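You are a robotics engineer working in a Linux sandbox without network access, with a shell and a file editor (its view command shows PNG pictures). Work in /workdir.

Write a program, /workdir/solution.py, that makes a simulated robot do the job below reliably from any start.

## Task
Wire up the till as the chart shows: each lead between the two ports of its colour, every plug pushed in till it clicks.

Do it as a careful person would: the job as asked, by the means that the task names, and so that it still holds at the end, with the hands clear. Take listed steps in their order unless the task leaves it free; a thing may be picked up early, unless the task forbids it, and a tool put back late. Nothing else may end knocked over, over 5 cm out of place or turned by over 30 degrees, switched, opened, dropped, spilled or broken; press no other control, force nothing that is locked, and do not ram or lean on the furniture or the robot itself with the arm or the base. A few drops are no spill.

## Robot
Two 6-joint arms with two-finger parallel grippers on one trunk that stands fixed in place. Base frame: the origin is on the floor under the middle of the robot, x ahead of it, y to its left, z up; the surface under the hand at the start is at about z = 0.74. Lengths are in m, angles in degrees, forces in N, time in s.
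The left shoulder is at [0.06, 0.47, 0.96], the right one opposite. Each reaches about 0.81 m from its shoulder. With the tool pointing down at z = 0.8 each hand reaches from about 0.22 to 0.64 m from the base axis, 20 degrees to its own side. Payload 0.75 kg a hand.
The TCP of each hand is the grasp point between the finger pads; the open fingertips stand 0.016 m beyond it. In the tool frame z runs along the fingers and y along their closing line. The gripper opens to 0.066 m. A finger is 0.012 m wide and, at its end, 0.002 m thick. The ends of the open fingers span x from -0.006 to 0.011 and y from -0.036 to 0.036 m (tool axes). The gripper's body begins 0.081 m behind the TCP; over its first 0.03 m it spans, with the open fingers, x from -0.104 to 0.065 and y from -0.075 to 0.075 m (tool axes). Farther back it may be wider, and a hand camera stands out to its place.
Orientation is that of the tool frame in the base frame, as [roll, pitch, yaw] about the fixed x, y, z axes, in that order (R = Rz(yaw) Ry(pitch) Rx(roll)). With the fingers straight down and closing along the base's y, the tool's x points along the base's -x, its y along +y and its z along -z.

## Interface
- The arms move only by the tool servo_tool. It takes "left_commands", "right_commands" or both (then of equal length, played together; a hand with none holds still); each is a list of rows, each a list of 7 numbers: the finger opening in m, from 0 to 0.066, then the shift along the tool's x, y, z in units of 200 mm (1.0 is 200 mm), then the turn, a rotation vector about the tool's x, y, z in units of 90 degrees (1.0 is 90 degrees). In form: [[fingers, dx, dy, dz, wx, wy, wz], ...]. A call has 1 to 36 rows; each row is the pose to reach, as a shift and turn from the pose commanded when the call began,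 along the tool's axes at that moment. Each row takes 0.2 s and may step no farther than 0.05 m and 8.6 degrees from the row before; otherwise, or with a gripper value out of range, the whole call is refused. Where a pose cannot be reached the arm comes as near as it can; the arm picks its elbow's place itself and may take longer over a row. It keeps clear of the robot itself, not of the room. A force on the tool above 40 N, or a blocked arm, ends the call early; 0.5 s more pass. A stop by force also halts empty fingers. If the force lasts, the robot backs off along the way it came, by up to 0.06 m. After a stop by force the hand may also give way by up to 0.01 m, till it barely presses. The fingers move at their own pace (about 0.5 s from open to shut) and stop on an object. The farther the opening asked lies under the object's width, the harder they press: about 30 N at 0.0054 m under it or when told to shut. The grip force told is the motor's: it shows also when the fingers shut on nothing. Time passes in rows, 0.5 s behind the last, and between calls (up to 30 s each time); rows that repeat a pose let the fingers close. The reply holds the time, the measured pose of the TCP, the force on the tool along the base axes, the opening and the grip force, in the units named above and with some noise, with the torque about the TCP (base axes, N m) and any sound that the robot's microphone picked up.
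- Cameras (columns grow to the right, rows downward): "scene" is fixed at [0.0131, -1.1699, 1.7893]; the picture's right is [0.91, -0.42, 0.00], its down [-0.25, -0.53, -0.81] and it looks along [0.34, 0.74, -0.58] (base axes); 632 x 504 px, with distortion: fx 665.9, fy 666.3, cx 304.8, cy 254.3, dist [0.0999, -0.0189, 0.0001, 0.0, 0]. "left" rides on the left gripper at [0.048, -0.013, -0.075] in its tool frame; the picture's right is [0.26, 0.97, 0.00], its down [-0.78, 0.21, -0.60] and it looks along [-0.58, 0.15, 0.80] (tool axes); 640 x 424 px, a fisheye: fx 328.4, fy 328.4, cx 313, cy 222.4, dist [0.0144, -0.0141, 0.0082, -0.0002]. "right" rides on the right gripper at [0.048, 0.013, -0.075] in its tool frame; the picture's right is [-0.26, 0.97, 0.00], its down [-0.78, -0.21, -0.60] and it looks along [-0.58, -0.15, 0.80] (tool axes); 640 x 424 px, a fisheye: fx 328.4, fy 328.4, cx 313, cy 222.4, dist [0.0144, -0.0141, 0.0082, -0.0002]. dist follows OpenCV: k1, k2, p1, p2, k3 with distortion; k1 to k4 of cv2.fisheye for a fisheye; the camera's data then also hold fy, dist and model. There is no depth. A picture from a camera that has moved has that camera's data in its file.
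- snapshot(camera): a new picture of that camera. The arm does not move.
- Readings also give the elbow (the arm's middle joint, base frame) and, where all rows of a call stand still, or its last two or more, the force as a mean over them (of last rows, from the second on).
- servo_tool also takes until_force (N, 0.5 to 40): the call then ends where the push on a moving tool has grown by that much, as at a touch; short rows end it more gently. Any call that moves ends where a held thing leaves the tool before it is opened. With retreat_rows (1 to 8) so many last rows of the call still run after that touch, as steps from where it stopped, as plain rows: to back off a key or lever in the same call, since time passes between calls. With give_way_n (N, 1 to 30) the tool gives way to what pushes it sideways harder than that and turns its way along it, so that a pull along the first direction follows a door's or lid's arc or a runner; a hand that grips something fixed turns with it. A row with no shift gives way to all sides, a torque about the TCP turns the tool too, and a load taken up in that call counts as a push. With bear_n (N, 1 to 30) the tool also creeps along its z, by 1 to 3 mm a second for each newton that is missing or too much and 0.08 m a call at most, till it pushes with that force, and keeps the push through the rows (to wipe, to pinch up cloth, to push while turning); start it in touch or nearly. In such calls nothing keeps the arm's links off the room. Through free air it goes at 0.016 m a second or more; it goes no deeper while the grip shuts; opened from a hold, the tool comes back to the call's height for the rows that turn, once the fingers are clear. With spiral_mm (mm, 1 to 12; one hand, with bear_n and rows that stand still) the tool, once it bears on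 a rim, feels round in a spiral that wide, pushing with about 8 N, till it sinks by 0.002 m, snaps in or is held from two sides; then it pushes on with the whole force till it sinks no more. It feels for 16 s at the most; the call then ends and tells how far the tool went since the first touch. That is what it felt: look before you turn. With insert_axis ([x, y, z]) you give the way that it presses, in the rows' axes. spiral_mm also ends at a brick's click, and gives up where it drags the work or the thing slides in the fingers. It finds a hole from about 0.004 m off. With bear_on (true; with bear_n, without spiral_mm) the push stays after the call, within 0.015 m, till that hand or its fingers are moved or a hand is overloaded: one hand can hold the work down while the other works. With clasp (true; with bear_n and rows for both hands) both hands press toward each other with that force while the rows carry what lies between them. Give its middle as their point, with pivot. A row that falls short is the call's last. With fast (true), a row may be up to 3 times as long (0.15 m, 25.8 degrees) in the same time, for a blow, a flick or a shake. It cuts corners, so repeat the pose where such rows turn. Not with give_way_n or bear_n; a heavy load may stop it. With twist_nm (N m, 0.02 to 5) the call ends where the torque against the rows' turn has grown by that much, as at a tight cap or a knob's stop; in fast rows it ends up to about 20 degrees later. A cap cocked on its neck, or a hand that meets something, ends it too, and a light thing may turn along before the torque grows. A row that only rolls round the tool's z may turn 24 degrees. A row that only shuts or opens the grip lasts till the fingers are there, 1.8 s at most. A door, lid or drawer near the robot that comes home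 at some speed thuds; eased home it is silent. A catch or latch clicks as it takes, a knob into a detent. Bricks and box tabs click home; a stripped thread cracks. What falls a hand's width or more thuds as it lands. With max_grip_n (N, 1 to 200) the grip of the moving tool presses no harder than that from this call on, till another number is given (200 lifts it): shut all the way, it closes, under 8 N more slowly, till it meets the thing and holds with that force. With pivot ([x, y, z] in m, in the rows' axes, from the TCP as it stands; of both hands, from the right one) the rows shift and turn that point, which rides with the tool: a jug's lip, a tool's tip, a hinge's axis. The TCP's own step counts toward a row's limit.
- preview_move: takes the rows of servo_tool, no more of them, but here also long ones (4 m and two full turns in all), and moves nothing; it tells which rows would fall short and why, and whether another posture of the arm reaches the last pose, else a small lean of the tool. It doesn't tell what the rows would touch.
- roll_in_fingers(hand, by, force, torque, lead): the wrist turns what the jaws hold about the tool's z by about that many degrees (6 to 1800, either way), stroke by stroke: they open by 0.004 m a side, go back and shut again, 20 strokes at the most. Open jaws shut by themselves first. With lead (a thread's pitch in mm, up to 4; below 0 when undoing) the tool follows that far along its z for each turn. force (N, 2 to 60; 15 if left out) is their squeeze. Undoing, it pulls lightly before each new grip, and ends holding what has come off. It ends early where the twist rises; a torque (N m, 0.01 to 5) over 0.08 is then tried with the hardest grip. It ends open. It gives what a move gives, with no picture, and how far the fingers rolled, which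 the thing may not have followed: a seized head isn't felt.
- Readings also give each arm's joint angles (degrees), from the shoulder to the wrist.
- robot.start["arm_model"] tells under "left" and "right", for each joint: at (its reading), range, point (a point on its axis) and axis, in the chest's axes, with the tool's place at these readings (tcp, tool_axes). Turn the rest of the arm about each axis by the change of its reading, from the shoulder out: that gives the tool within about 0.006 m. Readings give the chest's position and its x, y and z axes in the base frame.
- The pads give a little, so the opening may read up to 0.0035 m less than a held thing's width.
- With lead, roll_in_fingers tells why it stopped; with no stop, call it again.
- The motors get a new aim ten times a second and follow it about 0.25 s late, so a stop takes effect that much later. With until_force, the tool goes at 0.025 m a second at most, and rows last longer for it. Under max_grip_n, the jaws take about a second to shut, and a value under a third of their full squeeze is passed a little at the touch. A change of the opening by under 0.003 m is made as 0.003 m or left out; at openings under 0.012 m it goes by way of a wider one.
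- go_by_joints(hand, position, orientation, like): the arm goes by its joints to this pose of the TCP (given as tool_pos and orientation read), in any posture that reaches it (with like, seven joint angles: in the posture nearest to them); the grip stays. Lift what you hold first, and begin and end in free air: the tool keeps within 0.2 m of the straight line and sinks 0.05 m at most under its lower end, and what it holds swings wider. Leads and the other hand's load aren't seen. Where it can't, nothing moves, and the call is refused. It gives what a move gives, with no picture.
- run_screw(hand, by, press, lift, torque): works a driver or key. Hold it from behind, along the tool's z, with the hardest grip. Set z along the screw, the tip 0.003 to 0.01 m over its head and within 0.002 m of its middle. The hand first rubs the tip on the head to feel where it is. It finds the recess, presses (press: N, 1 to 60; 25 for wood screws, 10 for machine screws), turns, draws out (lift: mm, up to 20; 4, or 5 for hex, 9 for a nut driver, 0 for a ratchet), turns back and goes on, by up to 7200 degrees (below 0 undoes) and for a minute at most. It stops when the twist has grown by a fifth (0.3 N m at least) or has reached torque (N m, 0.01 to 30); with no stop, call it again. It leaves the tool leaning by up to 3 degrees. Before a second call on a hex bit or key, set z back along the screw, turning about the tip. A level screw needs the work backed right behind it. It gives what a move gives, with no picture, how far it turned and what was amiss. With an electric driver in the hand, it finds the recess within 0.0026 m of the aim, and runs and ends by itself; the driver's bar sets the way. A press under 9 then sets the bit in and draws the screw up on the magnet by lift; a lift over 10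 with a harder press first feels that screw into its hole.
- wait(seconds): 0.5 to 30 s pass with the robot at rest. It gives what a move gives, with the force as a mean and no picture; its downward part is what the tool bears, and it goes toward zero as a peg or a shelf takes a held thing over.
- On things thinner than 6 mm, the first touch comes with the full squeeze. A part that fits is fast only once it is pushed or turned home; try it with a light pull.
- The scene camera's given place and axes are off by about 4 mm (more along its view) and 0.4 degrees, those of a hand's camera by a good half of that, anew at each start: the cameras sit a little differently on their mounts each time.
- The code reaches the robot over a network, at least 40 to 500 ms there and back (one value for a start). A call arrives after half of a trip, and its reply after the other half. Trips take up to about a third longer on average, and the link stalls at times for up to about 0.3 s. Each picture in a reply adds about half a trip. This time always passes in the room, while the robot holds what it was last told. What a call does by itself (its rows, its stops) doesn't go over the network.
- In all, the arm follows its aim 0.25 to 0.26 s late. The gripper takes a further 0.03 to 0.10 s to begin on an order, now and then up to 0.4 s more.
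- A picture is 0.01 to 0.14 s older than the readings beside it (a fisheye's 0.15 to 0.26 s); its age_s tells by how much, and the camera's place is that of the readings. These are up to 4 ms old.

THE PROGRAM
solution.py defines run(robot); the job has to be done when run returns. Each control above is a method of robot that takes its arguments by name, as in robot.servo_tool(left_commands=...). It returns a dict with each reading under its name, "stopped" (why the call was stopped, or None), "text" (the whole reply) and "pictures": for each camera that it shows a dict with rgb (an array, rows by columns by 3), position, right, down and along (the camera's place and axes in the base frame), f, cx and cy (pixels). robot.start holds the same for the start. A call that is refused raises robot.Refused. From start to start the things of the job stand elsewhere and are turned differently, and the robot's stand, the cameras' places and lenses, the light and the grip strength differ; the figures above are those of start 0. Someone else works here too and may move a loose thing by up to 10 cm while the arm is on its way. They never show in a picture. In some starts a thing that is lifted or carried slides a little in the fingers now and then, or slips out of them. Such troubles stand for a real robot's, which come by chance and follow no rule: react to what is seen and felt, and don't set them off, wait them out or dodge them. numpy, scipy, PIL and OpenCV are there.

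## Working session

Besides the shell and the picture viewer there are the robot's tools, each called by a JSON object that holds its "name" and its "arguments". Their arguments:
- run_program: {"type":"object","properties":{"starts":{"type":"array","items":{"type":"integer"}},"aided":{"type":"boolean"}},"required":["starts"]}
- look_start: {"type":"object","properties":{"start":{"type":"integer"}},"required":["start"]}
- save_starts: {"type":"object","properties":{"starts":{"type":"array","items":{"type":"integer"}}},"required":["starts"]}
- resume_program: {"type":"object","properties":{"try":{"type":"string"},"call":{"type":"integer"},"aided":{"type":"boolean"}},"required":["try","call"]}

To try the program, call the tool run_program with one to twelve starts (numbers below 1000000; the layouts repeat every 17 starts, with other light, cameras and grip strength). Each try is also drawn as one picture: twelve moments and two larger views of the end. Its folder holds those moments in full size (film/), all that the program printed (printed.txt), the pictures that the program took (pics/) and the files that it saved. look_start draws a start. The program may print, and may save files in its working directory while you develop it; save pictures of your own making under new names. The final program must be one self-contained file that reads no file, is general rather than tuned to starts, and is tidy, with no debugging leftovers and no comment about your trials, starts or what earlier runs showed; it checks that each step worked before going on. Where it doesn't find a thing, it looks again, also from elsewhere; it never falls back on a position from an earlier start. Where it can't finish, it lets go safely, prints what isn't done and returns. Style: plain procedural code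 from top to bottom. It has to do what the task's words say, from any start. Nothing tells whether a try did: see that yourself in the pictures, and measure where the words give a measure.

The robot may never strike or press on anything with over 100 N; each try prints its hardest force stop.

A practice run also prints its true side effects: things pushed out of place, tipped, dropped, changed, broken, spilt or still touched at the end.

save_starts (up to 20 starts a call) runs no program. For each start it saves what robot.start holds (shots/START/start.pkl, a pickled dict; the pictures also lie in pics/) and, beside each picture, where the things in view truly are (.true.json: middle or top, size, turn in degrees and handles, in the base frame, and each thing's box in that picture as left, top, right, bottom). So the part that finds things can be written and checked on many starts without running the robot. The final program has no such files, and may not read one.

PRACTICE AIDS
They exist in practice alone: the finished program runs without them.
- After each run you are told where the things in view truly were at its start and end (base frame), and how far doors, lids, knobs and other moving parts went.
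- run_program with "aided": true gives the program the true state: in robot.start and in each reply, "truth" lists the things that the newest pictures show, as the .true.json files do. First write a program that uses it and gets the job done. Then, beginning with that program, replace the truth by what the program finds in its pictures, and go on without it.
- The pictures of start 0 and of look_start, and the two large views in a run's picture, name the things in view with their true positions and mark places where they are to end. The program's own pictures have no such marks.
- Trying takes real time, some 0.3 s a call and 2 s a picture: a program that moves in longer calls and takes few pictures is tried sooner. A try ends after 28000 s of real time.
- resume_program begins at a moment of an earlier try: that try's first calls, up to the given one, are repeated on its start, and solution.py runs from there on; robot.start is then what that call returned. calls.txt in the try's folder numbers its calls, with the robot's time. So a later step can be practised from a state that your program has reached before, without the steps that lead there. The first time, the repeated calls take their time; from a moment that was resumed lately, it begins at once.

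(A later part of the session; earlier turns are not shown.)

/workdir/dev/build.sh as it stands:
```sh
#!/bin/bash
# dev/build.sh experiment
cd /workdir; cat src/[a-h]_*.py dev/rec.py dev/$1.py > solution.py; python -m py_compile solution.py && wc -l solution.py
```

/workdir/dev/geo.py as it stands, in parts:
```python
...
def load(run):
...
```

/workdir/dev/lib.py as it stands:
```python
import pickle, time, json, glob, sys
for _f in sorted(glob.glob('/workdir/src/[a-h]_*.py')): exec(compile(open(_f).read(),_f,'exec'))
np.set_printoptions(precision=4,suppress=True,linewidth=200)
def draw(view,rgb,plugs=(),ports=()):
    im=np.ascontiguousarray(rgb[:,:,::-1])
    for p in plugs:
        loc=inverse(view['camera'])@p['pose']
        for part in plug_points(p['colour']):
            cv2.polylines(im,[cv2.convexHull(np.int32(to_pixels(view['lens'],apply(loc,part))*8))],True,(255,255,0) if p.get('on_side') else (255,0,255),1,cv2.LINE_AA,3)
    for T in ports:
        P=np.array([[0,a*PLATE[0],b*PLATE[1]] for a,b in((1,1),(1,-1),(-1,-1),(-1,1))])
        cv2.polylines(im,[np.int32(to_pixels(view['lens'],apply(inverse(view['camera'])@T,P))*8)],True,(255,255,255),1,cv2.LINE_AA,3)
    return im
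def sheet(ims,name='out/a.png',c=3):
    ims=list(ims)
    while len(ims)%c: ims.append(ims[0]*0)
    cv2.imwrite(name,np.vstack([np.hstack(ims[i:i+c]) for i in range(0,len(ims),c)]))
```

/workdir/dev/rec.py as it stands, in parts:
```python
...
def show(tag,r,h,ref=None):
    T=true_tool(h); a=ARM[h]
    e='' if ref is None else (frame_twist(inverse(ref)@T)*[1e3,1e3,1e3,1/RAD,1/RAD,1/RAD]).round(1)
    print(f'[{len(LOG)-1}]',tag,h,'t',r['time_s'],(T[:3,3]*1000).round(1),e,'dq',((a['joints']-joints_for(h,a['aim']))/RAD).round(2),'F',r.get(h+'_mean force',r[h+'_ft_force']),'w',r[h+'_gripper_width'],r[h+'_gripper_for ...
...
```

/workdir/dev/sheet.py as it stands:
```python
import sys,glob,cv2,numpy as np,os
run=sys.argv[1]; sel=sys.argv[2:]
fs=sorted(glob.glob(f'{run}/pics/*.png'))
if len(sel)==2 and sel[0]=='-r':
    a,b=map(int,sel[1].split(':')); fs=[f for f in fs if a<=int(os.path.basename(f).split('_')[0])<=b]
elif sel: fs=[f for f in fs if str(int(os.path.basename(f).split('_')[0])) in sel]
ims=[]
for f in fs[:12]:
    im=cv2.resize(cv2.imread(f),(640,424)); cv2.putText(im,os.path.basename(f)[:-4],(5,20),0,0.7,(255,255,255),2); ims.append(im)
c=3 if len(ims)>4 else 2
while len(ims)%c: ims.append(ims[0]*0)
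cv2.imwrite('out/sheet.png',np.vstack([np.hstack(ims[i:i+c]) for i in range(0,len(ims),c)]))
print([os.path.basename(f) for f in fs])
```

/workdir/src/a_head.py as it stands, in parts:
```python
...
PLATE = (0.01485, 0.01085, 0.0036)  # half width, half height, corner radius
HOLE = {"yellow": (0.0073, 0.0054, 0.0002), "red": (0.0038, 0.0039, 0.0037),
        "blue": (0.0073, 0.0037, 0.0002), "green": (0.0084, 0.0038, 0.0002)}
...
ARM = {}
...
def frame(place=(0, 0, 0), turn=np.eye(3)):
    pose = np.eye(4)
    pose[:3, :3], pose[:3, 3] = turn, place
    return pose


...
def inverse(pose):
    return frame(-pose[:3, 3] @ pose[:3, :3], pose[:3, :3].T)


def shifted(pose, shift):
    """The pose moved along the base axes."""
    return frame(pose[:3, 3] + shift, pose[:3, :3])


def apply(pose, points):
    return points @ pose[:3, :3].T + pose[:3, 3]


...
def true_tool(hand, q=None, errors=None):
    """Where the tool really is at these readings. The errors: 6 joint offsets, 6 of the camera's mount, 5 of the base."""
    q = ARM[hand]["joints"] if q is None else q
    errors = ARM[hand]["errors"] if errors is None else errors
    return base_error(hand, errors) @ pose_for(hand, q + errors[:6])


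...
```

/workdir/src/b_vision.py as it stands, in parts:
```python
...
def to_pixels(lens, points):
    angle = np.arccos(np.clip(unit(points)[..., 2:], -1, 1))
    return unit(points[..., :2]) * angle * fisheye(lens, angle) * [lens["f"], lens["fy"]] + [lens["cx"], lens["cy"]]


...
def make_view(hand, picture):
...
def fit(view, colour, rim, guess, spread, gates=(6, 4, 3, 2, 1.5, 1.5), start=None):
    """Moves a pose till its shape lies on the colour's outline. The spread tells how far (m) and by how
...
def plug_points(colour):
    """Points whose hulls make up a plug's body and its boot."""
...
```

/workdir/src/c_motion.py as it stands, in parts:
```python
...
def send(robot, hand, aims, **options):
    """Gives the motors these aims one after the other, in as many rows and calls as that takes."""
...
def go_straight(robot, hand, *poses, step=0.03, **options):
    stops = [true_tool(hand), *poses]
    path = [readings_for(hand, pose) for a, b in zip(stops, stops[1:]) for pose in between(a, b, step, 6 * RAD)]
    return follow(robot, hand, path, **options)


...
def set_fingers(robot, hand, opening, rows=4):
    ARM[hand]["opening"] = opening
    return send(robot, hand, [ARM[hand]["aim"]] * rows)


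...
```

View /workdir/out/a.png

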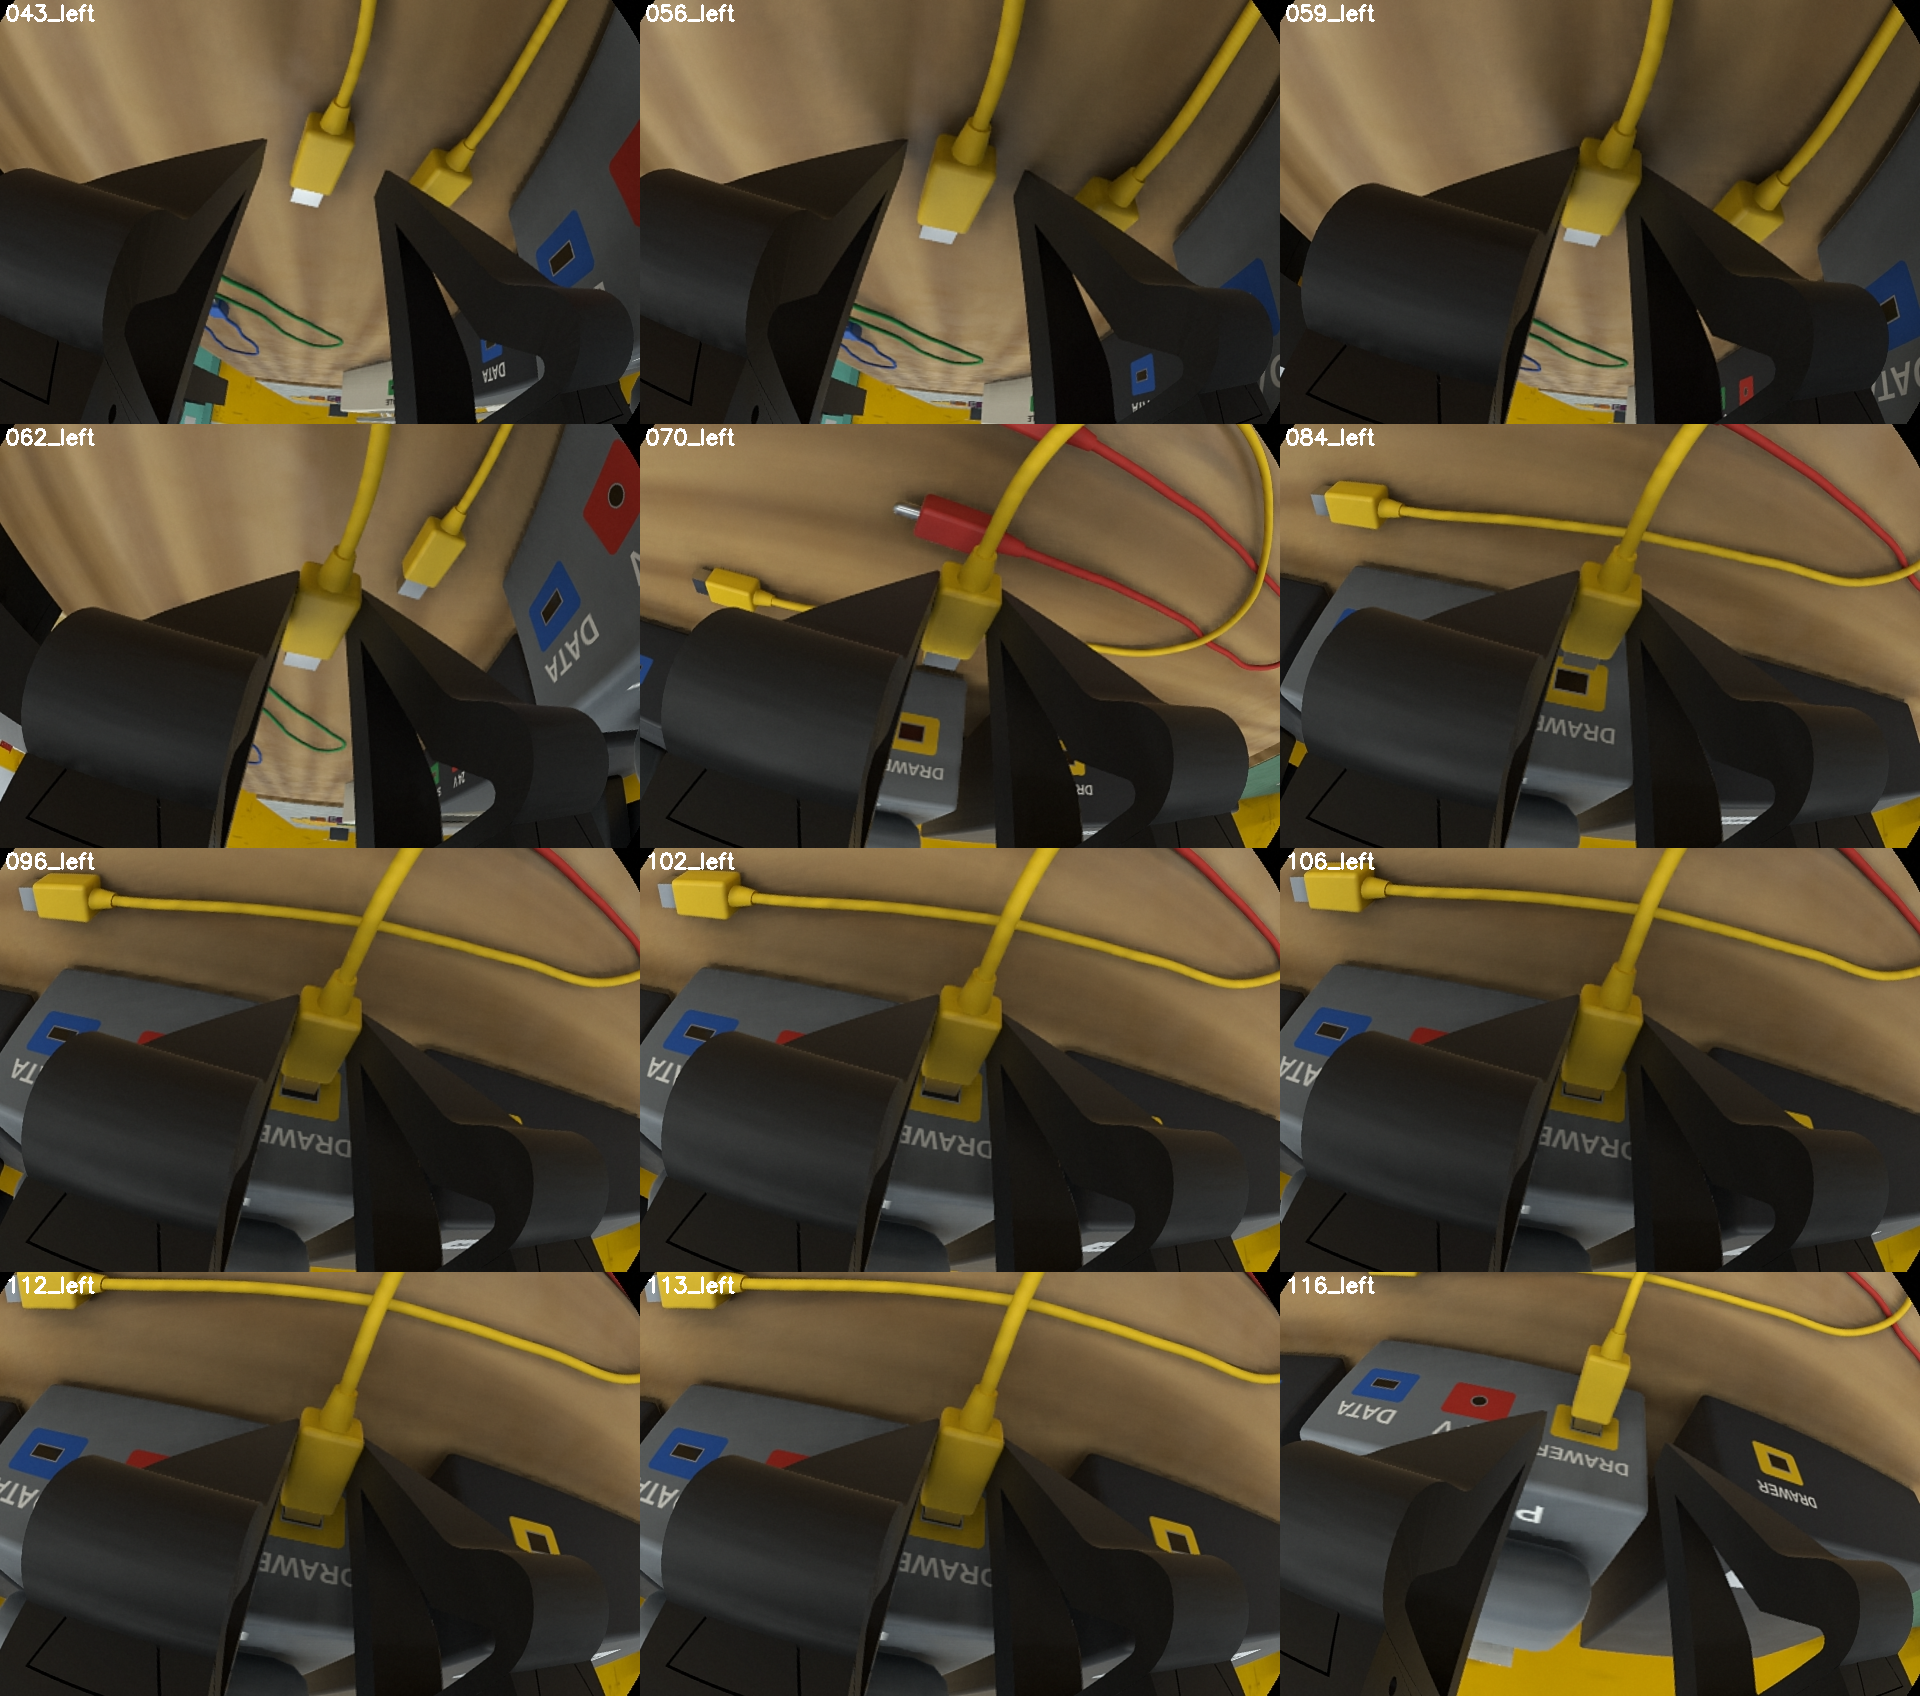

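```bash
cd /workdir && cat > dev/t13.py <<'EOF'
exec(open('dev/lib.py').read())
def pp(T): return f"{(T[:3,3]*1000).round(1)} {Rotation.from_matrix(T[:3,:3]).as_euler('xyz',degrees=True).round(1)}"
L=pickle.load(open('runs/007_start0/log.pkl','rb'))
A,S,H=pickle.load(open('runs/007_start0/state.pkl','rb')); ARM.update(A)
h='left';c='yellow'; ims=[]
for i,d in enumerate(L):
    if d['call']!='snapshot' or i<55: continue
    p=d['pictures'][h]; v=make_view(h,p); T=true_tool(h,v['joints'])
    tr=[t for t in d['truth'] if t['name']=='yellow plug' and t['centre'][2]>0.76]; pr=[t for t in d['truth'] if 'printer' in t['name']]
    if i<94: Q,rim=fit(v,c,plug_rim,T@H,(0.003,0.003,0.003,5,5,5))
    else: Q,rim=fit(v,c,plug_rim,Q,(0.003,0.003,0.003,5,5,5))
    g=S if i<84 else frame((S[0,3]+ (pr[0]['centre'][0]-0.582),S[1,3],S[2,3]),S[:3,:3])
    S2,r2=fit(v,c,plate_rim,g,(0.003,0.003,0.002,0.3,0.3,2))
    print(i,'Q',pp(Q),round(rim,3),'H',pp(inverse(T)@Q),'S',pp(S2),round(r2,3),'tip',pp(inverse(S2)@Q@frame((0.028,0,0))),[(t['centre'],t['yaw'],t['tilt']) for t in tr],[(t['centre'],t['yaw']) for t in pr])
    k=4; x0,y0=(250,110) if i<94 else (250,50)
    im=cv2.resize(p['rgb'][y0:y0+190,x0:x0+130,::-1],None,fx=k,fy=k,interpolation=cv2.INTER_CUBIC); im=np.uint8(255*(im/255)**0.7)
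    px=lambda T,P:np.int32(((to_pixels(v['lens'],apply(inverse(v['camera'])@T,P))-[x0,y0]+0.5)*k-0.5)*8)
    for part in plug_points(c): cv2.polylines(im,[cv2.convexHull(px(Q,part))],True,(255,0,255),1,cv2.LINE_AA,3)
    for w,hh in (PLATE[:2],HOLE[c][:2]): cv2.polylines(im,[px(S2,np.array([[0,a*w,b*hh] for a,b in((1,1),(1,-1),(-1,-1),(-1,1))]))],True,(255,255,255),1,cv2.LINE_AA,3)
    ims.append(im)
sheet(ims[1:5]+ims[5:7]+ims[-2:],c=4)
EOF
python dev/t13.py
```

```text
55 Q [394.9 199.8 782.9] [ 0.3 -0.4 -0.5] 0.062 H [-1.9  0.6 12. ] [-179.3  -18.3 -179.6] S [494.2 199.5 785.4] [-0.5  0.6 -1.9] 0.101 tip [-71.2  -2.3  -3.2] [ 0.7 -1.1  1.5] [([0.394, 0.201, 0.782], -90.0, 88)] [([0.582, 0.152, 0.807], -90.0)]
61 Q [425.7 201.2 786.2] [-0.1  0.3 -1.5] 0.064 H [-1.9  0.6 12. ] [-179.1  -18.4 -179.7] S [494.1 199.5 785.5] [-0.5  0.7 -1.5] 0.101 tip [-40.4  -0.1   0. ] [ 0.4 -0.4  0.1] [([0.425, 0.203, 0.785], -92.0, 88)] [([0.582, 0.152, 0.807], -90.0)]
67 Q [448.  200.  787.4] [-0.4 -0.3 -1.2] 0.068 H [-1.9  0.6 12.1] [-179.3  -18.1 -179.6] S [493.7 199.5 785.6] [-0.4  0.7 -1.3] 0.089 tip [-17.7  -0.6   1.7] [ 0.  -1.   0.1] [([0.447, 0.201, 0.787], -91.0, 88)] [([0.582, 0.152, 0.807], -90.0)]
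73 Q [458.6 200.1 787. ] [-0.5  0.1 -1.1] 0.062 H [-1.9  0.6 12. ] [-179.4  -17.7 -179.5] S [494.1 199.7 785.9] [-0.4  0.6 -1.2] 0.069 tip [-7.5 -0.3  1. ] [-0.1 -0.5  0.1] [([0.458, 0.202, 0.786], -91.0, 87)] [([0.582, 0.152, 0.807], -90.0)]
77 Q [466.3 199.5 786.5] [ 1.9 -0.8 -1.1] 0.056 H [-1.9  0.6 11.5] [-177.2  -16.5 -179.8] S [493.6 199.4 786.1] [-0.4  0.6 -0.9] 0.067 tip [ 0.7 -0.4  0.8] [ 2.4 -1.4 -0.2] [([0.466, 0.201, 0.785], -91.0, 87)] [([0.582, 0.152, 0.807], -90.0)]
82 Q [467.6 198.9 786.2] [ 1.9 -1.3 -0.2] 0.056 H [-1.7  0.5 10.9] [-177.3  -15.   180. ] S [493.6 199.4 786. ] [-0.4  0.6 -0.9] 0.067 tip [ 2.  -0.5  0.8] [ 2.3 -1.9  0.6] [([0.467, 0.201, 0.784], -90.0, 88)] [([0.582, 0.152, 0.807], -90.0)]
86 Q [472.4 199.1 784.7] [ 2.  -8.3 -0.2] 0.06 H [-1.3  0.4  9.6] [-177.2   -7.9  179.7] S [494.5 199.2 786.1] [-0.4  0.6 -0.8] 0.063 tip [ 5.6 -0.2  2.7] [ 2.5 -8.9  0.5] [([0.472, 0.201, 0.783], -90.0, 95)] [([0.582, 0.152, 0.807], -90.0)]
91 Q [484.8 198.6 783.8] [ 0.8 -5.5 -0.5] 0.052 H [-0.7  0.4  9.4] [-178.5  -10.5  179.5] S [506.7 198.3 786.3] [-0.7  0.4 -2.9] 0.063 tip [6.  0.4 0.2] [ 1.5 -5.9  2.3] [([0.484, 0.2, 0.782], -91.0, 97)] [([0.593, 0.148, 0.807], -91.0)]
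92 Q [485.  198.6 783.8] [ 1.5 -5.9 -0.5] 0.053 H [-0.7  0.4  9.4] [-177.8  -10.1  179.5] S [506.8 198.2 786.3] [-0.6  0.5 -2.9] 0.063 tip [6.  0.4 0.4] [ 2.1 -6.4  2.3] [([0.485, 0.2, 0.782], -91.0, 97)] [([0.594, 0.148, 0.807], -91.0)]
95 Q [484.5 198.9 786.1] [ 1.7 -6.9 -1.7] 0.082 H [ 7.5 -0.9 56.5] [-178.   -10.4 -179.1] S [507.2 198.3 786.1] [-0.3  0.3 -1.6] 0.087 tip [ 5.  -0.1  3.3] [ 2.  -7.2 -0.1] [([0.485, 0.201, 0.783], -92.0, 94)] [([0.594, 0.148, 0.807], -91.0)]
```

View /workdir/out/a.png

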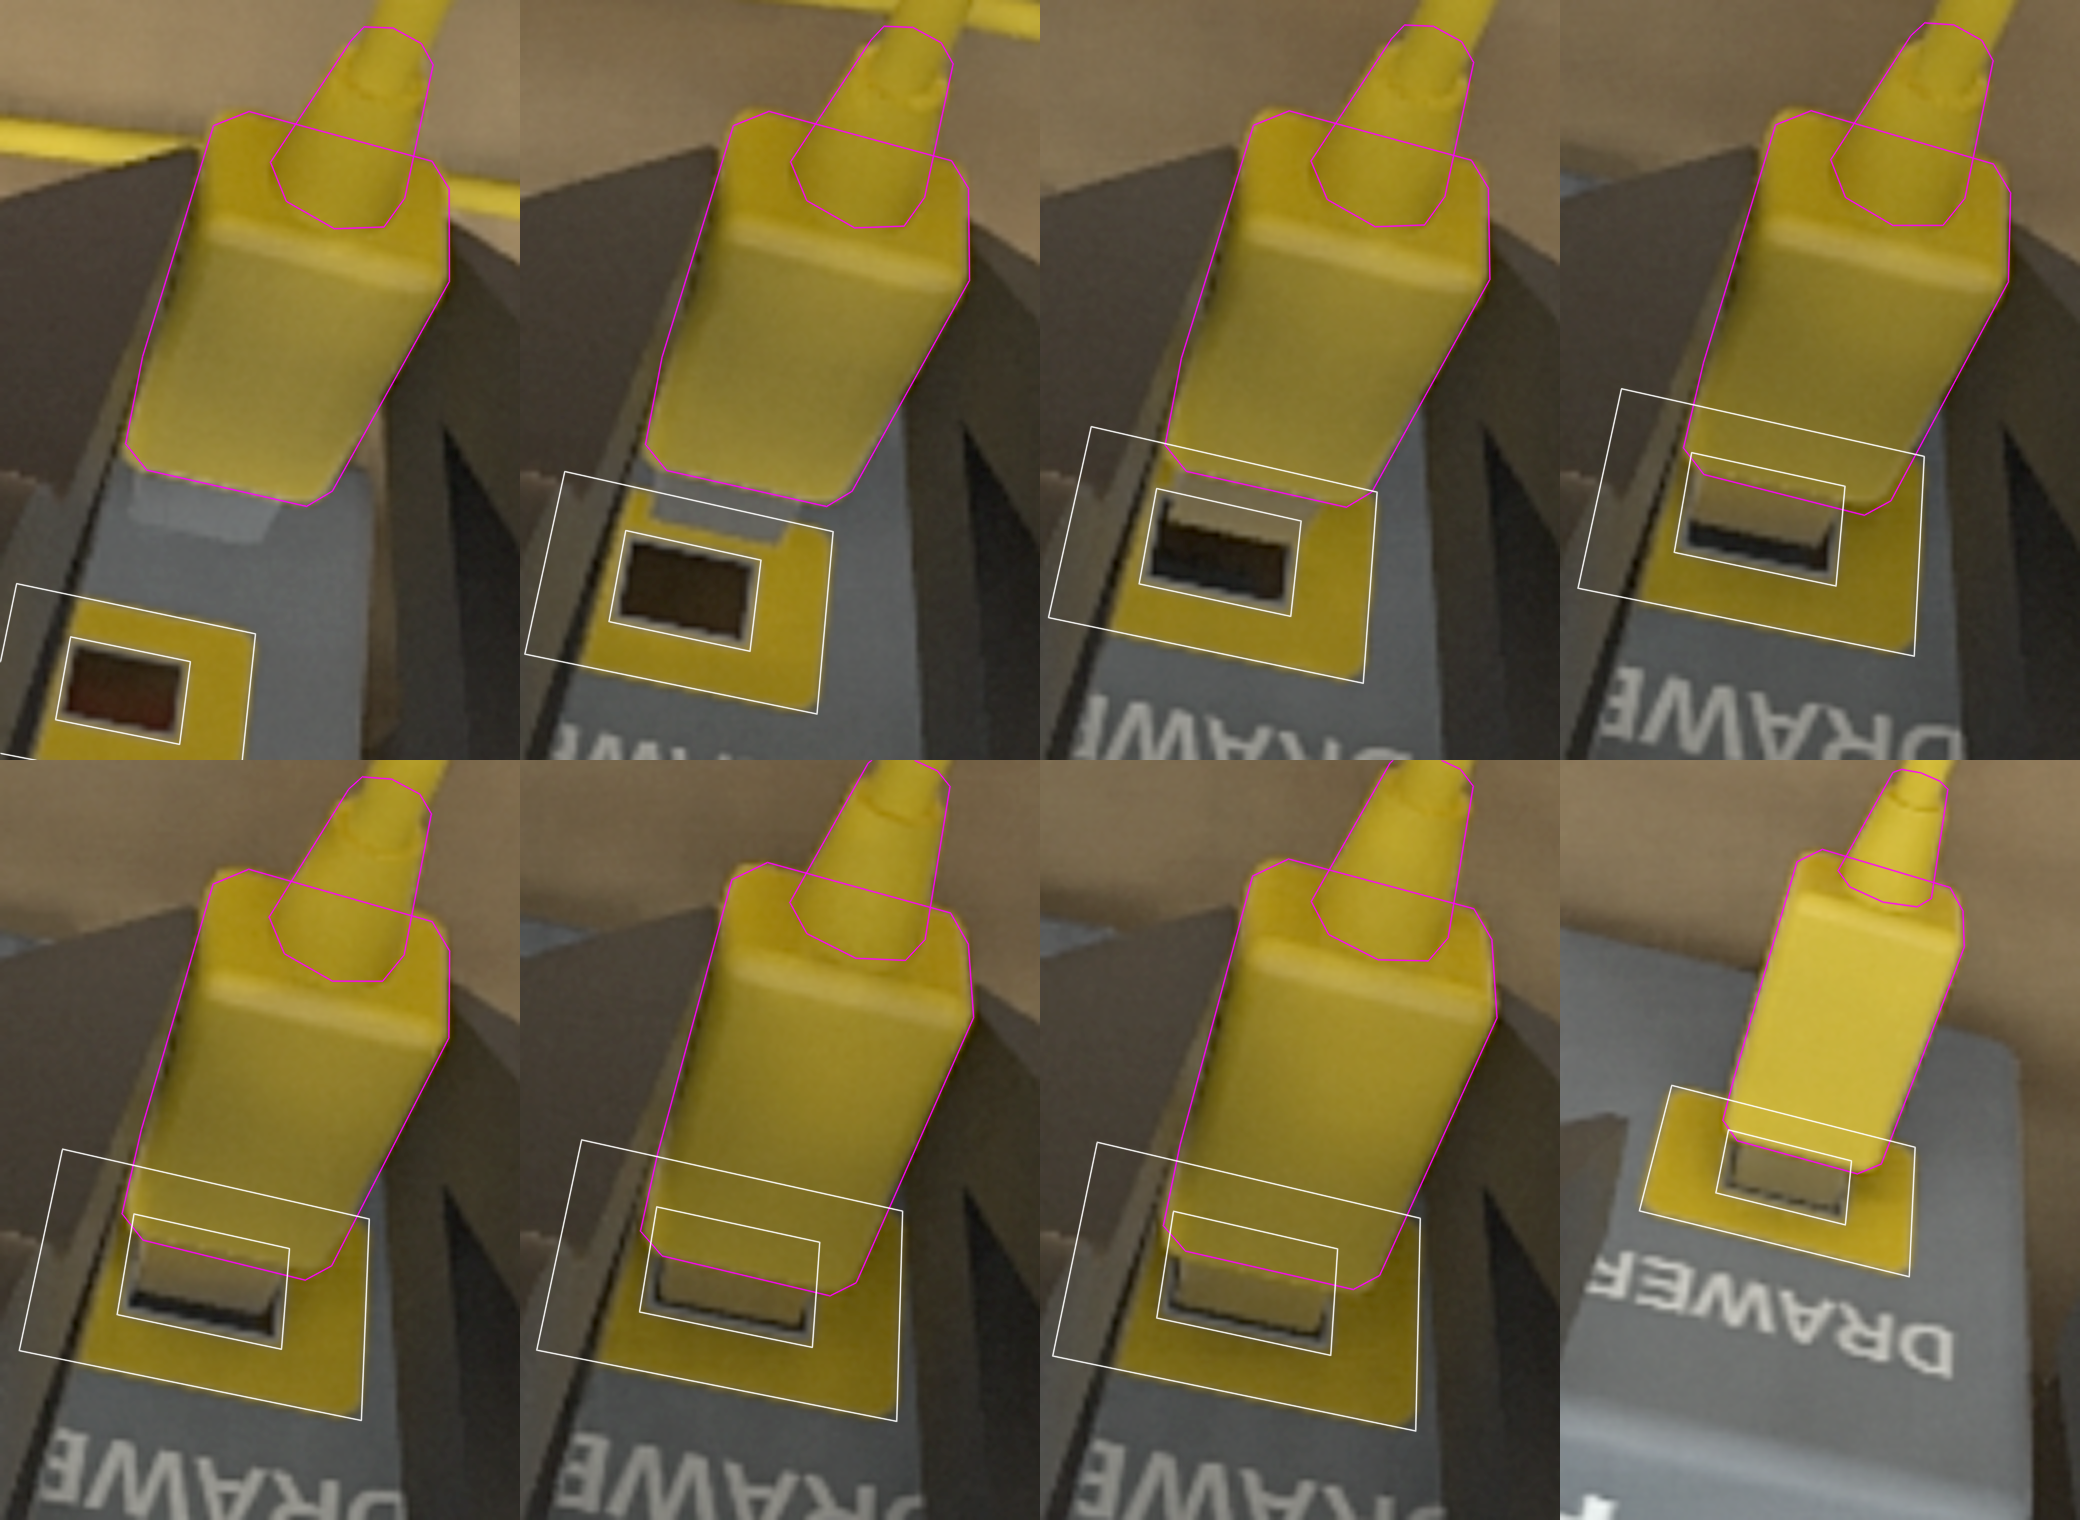

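```bash
cd /workdir && sed -n 70,76p runs/007_start0/calls.txt | cut -c1-150; cat > dev/e4.py <<'EOF'
def tr(r): return [(t['name'][:8],t['centre'],t['yaw'],t['tilt']) for t in r.get('truth',[]) if 'printer' in t['name'] or ('plug' in t['name'] and t['centre'][2]>0.76)]
def main(robot):
    A,S,H=pickle.load(open('/workdir/runs/007_start0/state.pkl','rb')); ARM.update(A); h='left'
    S=shifted(S,(0,0,0.0012))
    tip=lambda: inverse(S)@true_tool(h)@H@frame((0.028,0,0))
    for d in (-5,-3):
        T=S@frame((d/1000-0.028,0,0))@inverse(H); r=go_straight(robot,h,T); show(f'in {d}',r,h,T)
    for k in range(20):
        e=tip()[:3,3]
        aim=shifted(ARM[h]['aim'],S[:3,:3]@np.array([0.0015,-0.7*e[1],-0.7*e[2]]))
        r=send(robot,h,[aim]*3); show(f'in {k}',r,h); print('   tip',pp(tip()))
        if k%4==3: print(tr(robot.snapshot(camera=h)))
        if r['stopped'] or 'click' in r['text']: print(r['text']); break
    print(tr(robot.snapshot(camera=h)))
    show('open',set_fingers(robot,h,0.036),h)
    go_straight(robot,h,true_tool(h)@frame((0,0,-0.05)))
    print(tr(robot.snapshot(camera=h)))
EOF
dev/build.sh e4
```

```text
70 166.8 s servo_tool
71 168.4 s servo_tool
72 170.0 s servo_tool
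73 170.5 s snapshot
74 172.3 s servo_tool
75 173.9 s servo_tool
76 175.5 s servo_tool
656 solution.py
```

{"name": "resume_program", "arguments": {"try": "007_start0", "call": 73, "aided": true}}

```text
start 0: the program ran to its end; ended at 215 s after 31 calls; force stops 0; side effects: none; picture: runs/008_start0/film.png
truly, at the start (base frame, m): yellow lead middle [0.45, 0.235, 0.743]; yellow plug middle [0.405, 0.101, 0.746], turned 164.0 degrees; yellow plug middle [0.451, 0.087, 0.746], turned 164.0 degrees; red lead middle [0.376, 0.342, 0.743]; red plug middle [0.338, 0.202, 0.746], turned 174.0 degrees; red plug middle [0.386, 0.197, 0.746], turned 175.0 degrees; blue lead middle [0.28, -0.233, 0.743]; blue plug middle [0.259, -0.089, 0.746], turned -1.0 degrees; blue plug middle [0.307, -0.09, 0.746], turned -1.0 degrees; green lead middle [0.364, -0.125, 0.743]; green plug middle [0.276, -0.01, 0.746], turned 26.0 degrees; green plug middle [0.319, 0.011, 0.746], turned 26.0 degrees; receipt printer middle [0.582, 0.152, 0.807], turned -90.0 degrees; till computer middle [0.619, -0.083, 0.868], turned -90.0 degrees
truly, at the end (base frame, m): yellow lead middle [0.411, 0.246, 0.751]; yellow plug middle [0.485, 0.203, 0.786], turned -90.0 degrees; yellow plug middle [0.451, 0.087, 0.746], turned 178.0 degrees; red lead middle [0.376, 0.342, 0.743]; red plug middle [0.386, 0.197, 0.746], turned 174.0 degrees; blue lead middle [0.28, -0.233, 0.743]; blue plug middle [0.259, -0.089, 0.746], turned -1.0 degrees; blue plug middle [0.307, -0.09, 0.746], turned -1.0 degrees; green lead middle [0.364, -0.125, 0.743]; green plug middle [0.276, -0.01, 0.746], turned 26.0 degrees; green plug middle [0.319, 0.011, 0.746], turned 26.0 degrees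; receipt printer middle [0.588, 0.151, 0.807], turned -91.0 degrees; cash drawer middle [0.638, 0.382, 0.785], turned -91.0 degrees; till computer middle [0.619, -0.083, 0.868], turned -90.0 degrees; counter scale middle [0.572, -0.367, 0.788], turned -115.0 degrees
 7.3 -0.1 -0.5] [-0.   0.5  0.2]
[14] in 9 left t 191.3 [469.  199.5 797.3]  dq [ 0.55 -0.76  0.78  0.68  0.21  0.27] F [-19.08, 10.56, 7.38] w 0.016 29.7 None []
   tip [ 8.2 -0.1 -1.1] [-0.   0.6  0.2]
[15] in 10 left t 192.9 [469.2 199.5 797.4]  dq [ 0.65 -0.68  0.72  0.79  0.56  0.27] F [-21.46, 12.04, 7.51] w 0.016 30.3 None []
   tip [ 8.3 -0.1 -1.2] [0.2 0.9 0.2]
[16] in 11 left t 194.5 [469.9 199.5 797.3]  dq [ 0.68 -0.65  0.85  0.83  0.49  0.3 ] F [-22.21, 11.73, 7.6] w 0.016 29.9 None []
   tip [ 9.  -0.  -1.3] [0.1 1.  0.2]
[('yellow p', [0.474, 0.201, 0.786], -90.0, 88), ('receipt ', [0.582, 0.152, 0.807], -90.0, 0)]
[18] in 12 left t 196.8 [470.1 199.4 797.3]  dq [ 0.74 -0.58  0.87  1.01  0.7   0.23] F [-23.95, 12.85, 6.85] w 0.016 29.5 None []
   tip [ 9.1 -0.1 -1.5] [0.2 1.3 0.2]
[19] in 13 left t 198.3 [471.  199.3 797.3]  dq [ 0.78 -0.45  0.81  1.11  0.83  0.1 ] F [-23.03, 11.82, 6.43] w 0.016 29.8 None []
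   tip [10.  -0.3 -1.5] [0.3 1.5 0.1]
[20] in 14 left t 199.9 [471.8 199.6 797.4]  dq [ 0.81 -0.43  1.03  1.02  0.58  0.16] F [-23.08, 11.07, 4.79] w 0.016 29.6 None []
   tip [10.8 -0.  -1.5] [0.3 1.5 0. ]
[21] in 15 left t 201.5 [473.7 199.9 797.2]  dq [ 0.72 -0.25  0.97  1.13  0.5  -0.09] F [-21.22, 10.79, 2.89] w 0.016 29.8 None []
   tip [12.7  0.2 -1.7] [ 0.3  1.6 -0.1]
[('yellow p', [0.478, 0.202, 0.786], -91.0, 89), ('receipt ', [0.583, 0.152, 0.807], -90.0, 0)]
[23] in 16 left t 204.0 [475.  199.9 797.4]  dq [ 0.74 -0.16  1.04  0.94  0.43  0.1 ] F [-21.08, 11.16, 2.06] w 0.016 30.0 None []
   tip [14.   0.4 -1.5] [ 0.4  1.6 -0.1]
[24] in 17 left t 205.6 [477.4 200.6 797.3]  dq [ 0.58  0.04  0.9   0.95  0.47 -0.04] F [-19.93, 10.53, 0.05] w 0.016 29.8 None []
   tip [16.3  1.1 -1.6] [ 0.5  1.7 -0.1]
[25] in 18 left t 207.2 [478.3 200.6 797.4]  dq [0.57 0.09 1.04 0.86 0.46 0.15] F [-20.27, 11.82, -0.12] w 0.016 29.6 None []
   tip [17.2  1.2 -1.6] [0.5 1.8 0. ]
[26] in 19 left t 208.9 [480.2 200.7 797.6]  dq [0.44 0.21 1.   0.85 0.5  0.04] F [-19.49, 12.17, -0.48] w 0.016 29.5 None []
   tip [19.1  1.4 -1.4] [0.6 1.9 0. ]
[('yellow p', [0.484, 0.203, 0.786], -91.0, 88), ('receipt ', [0.588, 0.151, 0.807], -91.0, 0)]
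[('yellow p', [0.484, 0.203, 0.786], -90.0, 88), ('receipt ', [0.588, 0.151, 0.807], -91.0, 0)]
[29] open left t 212.3 [486.4 199.4 801.4]  dq [ 0.13  0.3   0.09  0.89  0.4  -0.79] F [-8.72, 5.87, 0.36] w 0.0357 0.0 None []
[('yellow p', [0.485, 0.203, 0.786], -90.0, 89), ('receipt ', [0.588, 0.151, 0.807], -91.0, 0)]
```

```bash
cd /workdir && cut -c1-250 runs/008_start0/printed.txt | head -30; python dev/sheet.py runs/008_start0 >/dev/null; ls runs/008_start0/pics/*.png | tail -8;  python - <<'EOF'
import glob,cv2,numpy as np,os
fs=sorted(glob.glob('/workdir/runs/008_start0/pics/*.png'))[-7:]
ims=[]
for f in fs:
    im=cv2.resize(cv2.imread(f)[60:290,250:390],None,fx=3,fy=3,interpolation=cv2.INTER_CUBIC); im=np.uint8(255*(im/255)**0.7); cv2.putText(im,os.path.basename(f)[:-4],(5,20),0,0.7,(255,255,255),2); ims.append(im)
cv2.imwrite('/workdir/out/a.png',np.hstack([ims[i] for i in (0,1,2,6)]))
EOF
```

```text
[1] in -5 left t 172.3 [455.7 199.4 799.2] [-0.3 -0.6 -1.   0.1 -0.4  0.1] dq [ 0.27 -0.67  0.63  0.18 -0.34  0.13] F [-9.83, 7.66, 1.89] w 0.016 29.4 None []
[2] in -3 left t 173.9 [458.1 199.9 797.6] [-0.2 -0.   0.7 -0.   0.2 -0.2] dq [ 0.19 -0.5   0.38  0.49 -0.14 -0.04] F [-9.58, 7.8, 1.95] w 0.016 30.3 None []
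[3] in 0 left t 175.4 [459.5 199.4 797.8]  dq [ 0.24 -0.45  0.36  0.47 -0.14  0.04] F [-10.05, 7.52, 2.24] w 0.016 30.0 None []
   tip [-1.3 -0.4 -0.5] [-0.   0.2  0.2]
[4] in 1 left t 177.1 [461.  200.2 797.4]  dq [ 0.19 -0.36  0.35  0.49 -0.12 -0.11] F [-9.78, 7.57, 1.55] w 0.016 29.8 None []
   tip [ 0.2  0.4 -0.9] [0.  0.3 0.1]
[5] in 2 left t 178.7 [462.1 199.6 798.5]  dq [ 0.25 -0.49  0.49  0.42 -0.23  0.11] F [-9.78, 7.37, 2.04] w 0.016 30.2 None []
   tip [ 1.3 -0.2  0.3] [-0.1  0.2  0.1]
[6] in 3 left t 180.2 [463.2 199.5 799. ]  dq [ 0.28 -0.57  0.45  0.59 -0.04 -0.03] F [-11.88, 7.98, 2.82] w 0.016 29.7 None []
   tip [ 2.4 -0.3  0.8] [-0.1  0.3  0.1]
[('yellow p', [0.467, 0.201, 0.787], -91.0, 86), ('receipt ', [0.582, 0.152, 0.807], -90.0, 0)]
[8] in 4 left t 182.6 [464.1 199.6 798.8]  dq [ 0.34 -0.67  0.56  0.57 -0.03  0.04] F [-12.95, 8.22, 3.99] w 0.016 30.0 None []
   tip [ 3.3 -0.2  0.6] [-0.1  0.3  0.1]
[9] in 5 left t 184.3 [465.1 199.6 798.8]  dq [ 0.37 -0.73  0.56  0.69  0.12  0.06] F [-14.68, 8.8, 5.46] w 0.016 30.1 None []
   tip [ 4.3 -0.1  0.4] [-0.1  0.4  0.2]
[10] in 6 left t 185.9 [466.9 199.5 798.8]  dq [ 0.38 -0.68  0.4   0.62  0.32  0.1 ] F [-15.22, 9.39, 5.82] w 0.016 30.1 None []
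   tip [ 6.1 -0.1  0.5] [-0.   0.4  0.2]
[11] in 7 left t 187.4 [467.  199.5 798.8]  dq [ 0.5  -0.88  0.68  0.55  0.26  0.29] F [-16.25, 9.38, 7.55] w 0.016 30.2 None []
   tip [ 6.2 -0.1  0.5] [-0.   0.4  0.2]
[('yellow p', [0.471, 0.202, 0.786], -91.0, 86), ('receipt ', [0.582, 0.152, 0.807], -90.0, 0)]
[13] in 8 left t 189.7 [468.1 199.5 797.9]  dq [ 0.52 -0.83  0.72  0.63  0.26  0.26] F [-17.78, 10.67, 7.25] w 0.016 29.9 None []
   tip [ 7.3 -0.1 -0.5] [-0.   0.5  0.2]
[14] in 9 left t 191.3 [469.  199.5 797.3]  dq [ 0.55 -0.76  0.78  0.68  0.21  0.27] F [-19.08, 10.56, 7.38] w 0.016 29.7 None []
   tip [ 8.2 -0.1 -1.1] [-0.   0.6  0.2]
[15] in 10 left t 192.9 [469.2 199.5 797.4]  dq [ 0.65 -0.68  0.72  0.79  0.56  0.27] F [-21.46, 12.04, 7.51] w 0.016 30.3 None []
   tip [ 8.3 -0.1 -1.2] [0.2 0.9 0.2]
[16] in 11 left t 194.5 [469.9 199.5 797.3]  dq [ 0.68 -0.65  0.85  0.83  0.49  0.3 ] F [-22.21, 11.73, 7.6] w 0.016 29.9 None []
   tip [ 9.  -0.  -1.3] [0.1 1.  0.2]
[('yellow p', [0.474, 0.201, 0.786], -90.0, 88), ('receipt ', [0.582, 0.152, 0.807], -90.0, 0)]
[18] in 12 left t 196.8 [470.1 199.4 797.3]  dq [ 0.74 -0.58  0.87  1.01  0.7   0.23] F [-23.95, 12.85, 6.85] w 0.016 29.5 None []
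runs/008_start0/pics/092_left.png
runs/008_start0/pics/100_left.png
runs/008_start0/pics/106_left.png
runs/008_start0/pics/112_left.png
runs/008_start0/pics/117_left.png
runs/008_start0/pics/123_left.png
runs/008_start0/pics/124_left.png
runs/008_start0/pics/127_left.png
```

View /workdir/out/a.png

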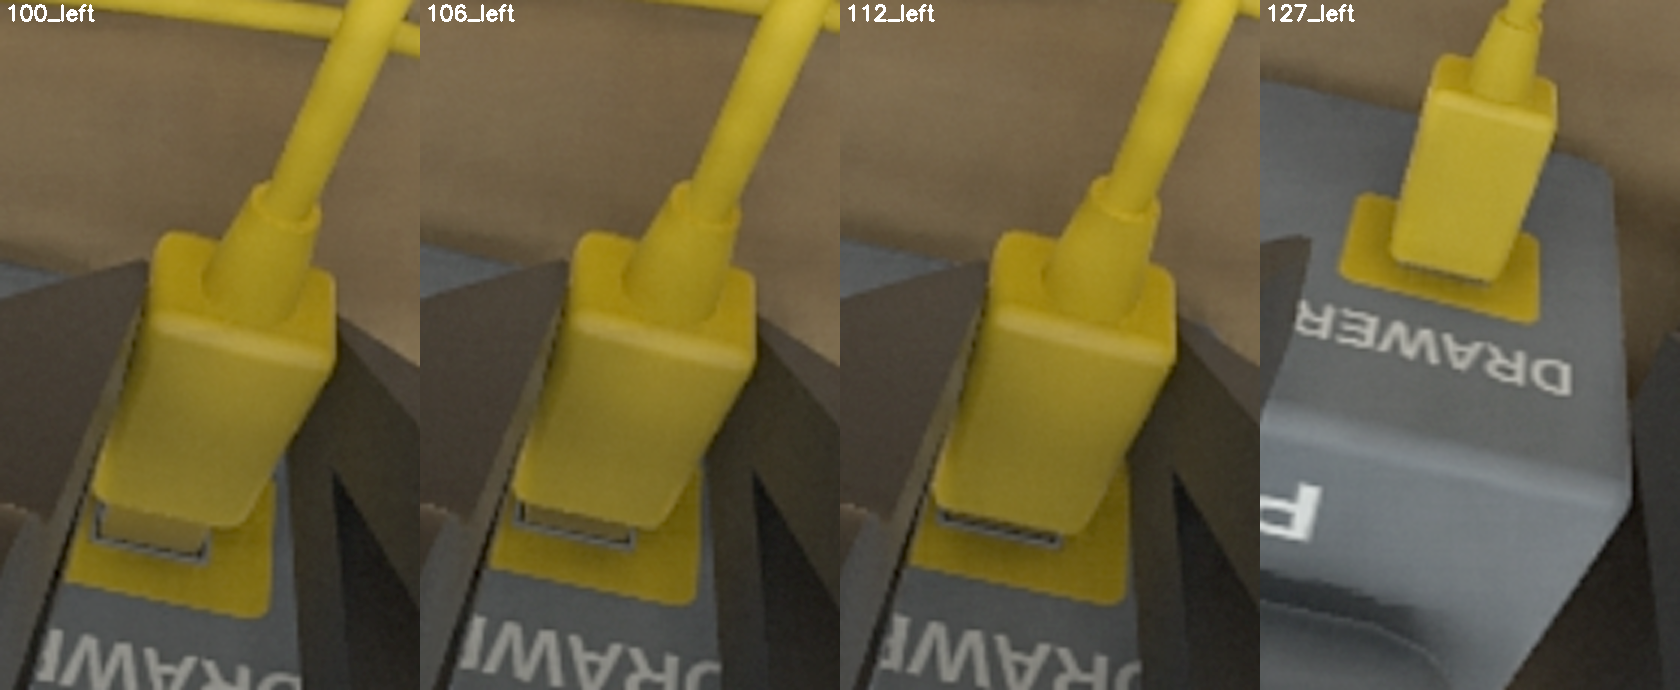

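```bash
cd /workdir && python - <<'EOF'
import pickle
for r in ('007','008'):
    L=pickle.load(open(f'/workdir/runs/{r}_start0/log.pkl','rb'))
    print(sorted({k for d in L for k in d}))
    print(sorted({l.split(':')[0] for d in L for l in d['text'].split('\n')}))
EOF
cat > dev/e5.py <<'EOF'
def tr(r): return [(t['name'][:8],t['centre'],t['yaw'],t['tilt']) for t in r.get('truth',[]) if 'printer' in t['name'] or ('plug' in t['name'] and t['centre'][2]>0.76)]
def main(robot):
    A,S,H=pickle.load(open('/workdir/runs/007_start0/state.pkl','rb')); ARM.update(A); h='left'
    S=shifted(S,(0,0,0.0012))
    tip=lambda: inverse(S)@true_tool(h)@H@frame((0.028,0,0))
    for d in (-5,-3):
        T=S@frame((d/1000-0.028,0,0))@inverse(H); r=go_straight(robot,h,T); show(f'in {d}',r,h,T)
    ax=[float(v) for v in H[:3,0]]
    r=send(robot,h,[ARM[h]['aim']]*10,bear_n=20,spiral_mm=4,insert_axis=ax); show('spiral',r,h); print(r['text']); print('   tip',pp(tip()))
    print(tr(robot.snapshot(camera=h)))
    show('open',set_fingers(robot,h,0.036),h)
    send(robot,h,[ARM[h]['aim']@frame((0.02,0,-0.05))])
    print(tr(robot.snapshot(camera=h)))
EOF
dev/build.sh e5
```

```text
['arm', 'arm_model', 'call', 'chest axes', 'chest position', 'kw', "left joints allow a turn about the tool's z of", 'left_elbow', 'left_ft_force', 'left_ft_torque', 'left_gripper_force', 'left_gripper_width', 'left_joint angles', 'left_mean force', 'left_orientation', 'left_tool_pos', 'pictures', "right joints allow a turn about the tool's z of", 'right_elbow', 'right_ft_force', 'right_ft_torque', 'right_gripper_force', 'right_gripper_width', 'right_joint angles', 'right_mean force', 'right_orientation', 'right_tool_pos', 'stopped', 'taken', 'text', 'time_s', 'truth']
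['chest axes', 'chest position', "left joints allow a turn about the tool's z of", 'left_elbow', 'left_ft_force', 'left_ft_torque', 'left_gripper_force', 'left_gripper_width', 'left_joint angles', 'left_mean force', 'left_orientation', 'left_tool_pos', "right joints allow a turn about the tool's z of", 'right_elbow', 'right_ft_force', 'right_ft_torque', 'right_gripper_force', 'right_gripper_width', 'right_joint angles', 'right_mean force', 'right_orientation', 'right_tool_pos', 'taken', 'time_s']
['arm', 'arm_model', 'call', 'chest axes', 'chest position', 'heard', 'kw', "left joints allow a turn about the tool's z of", 'left_elbow', 'left_ft_force', 'left_ft_torque', 'left_gripper_force', 'left_gripper_width', 'left_joint angles', 'left_mean force', 'left_orientation', 'left_tool_pos', 'pictures', 'right_elbow', 'right_ft_force', 'right_ft_torque', 'right_gripper_force', 'right_gripper_width', 'right_joint angles', 'right_mean force', 'right_orientation', 'right_tool_pos', 'stopped', 'taken', 'text', 'time_s', 'truth']
['chest axes', 'chest position', 'heard', "left joints allow a turn about the tool's z of", 'left_elbow', 'left_ft_force', 'left_ft_torque', 'left_gripper_force', 'left_gripper_width', 'left_joint angles', 'left_mean force', 'left_orientation', 'left_tool_pos', 'right_elbow', 'right_ft_force', 'right_ft_torque', 'right_gripper_force', 'right_gripper_width', 'right_joint angles', 'right_mean force', 'right_orientation', 'right_tool_pos', 'taken', 'time_s']
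652 solution.py
```

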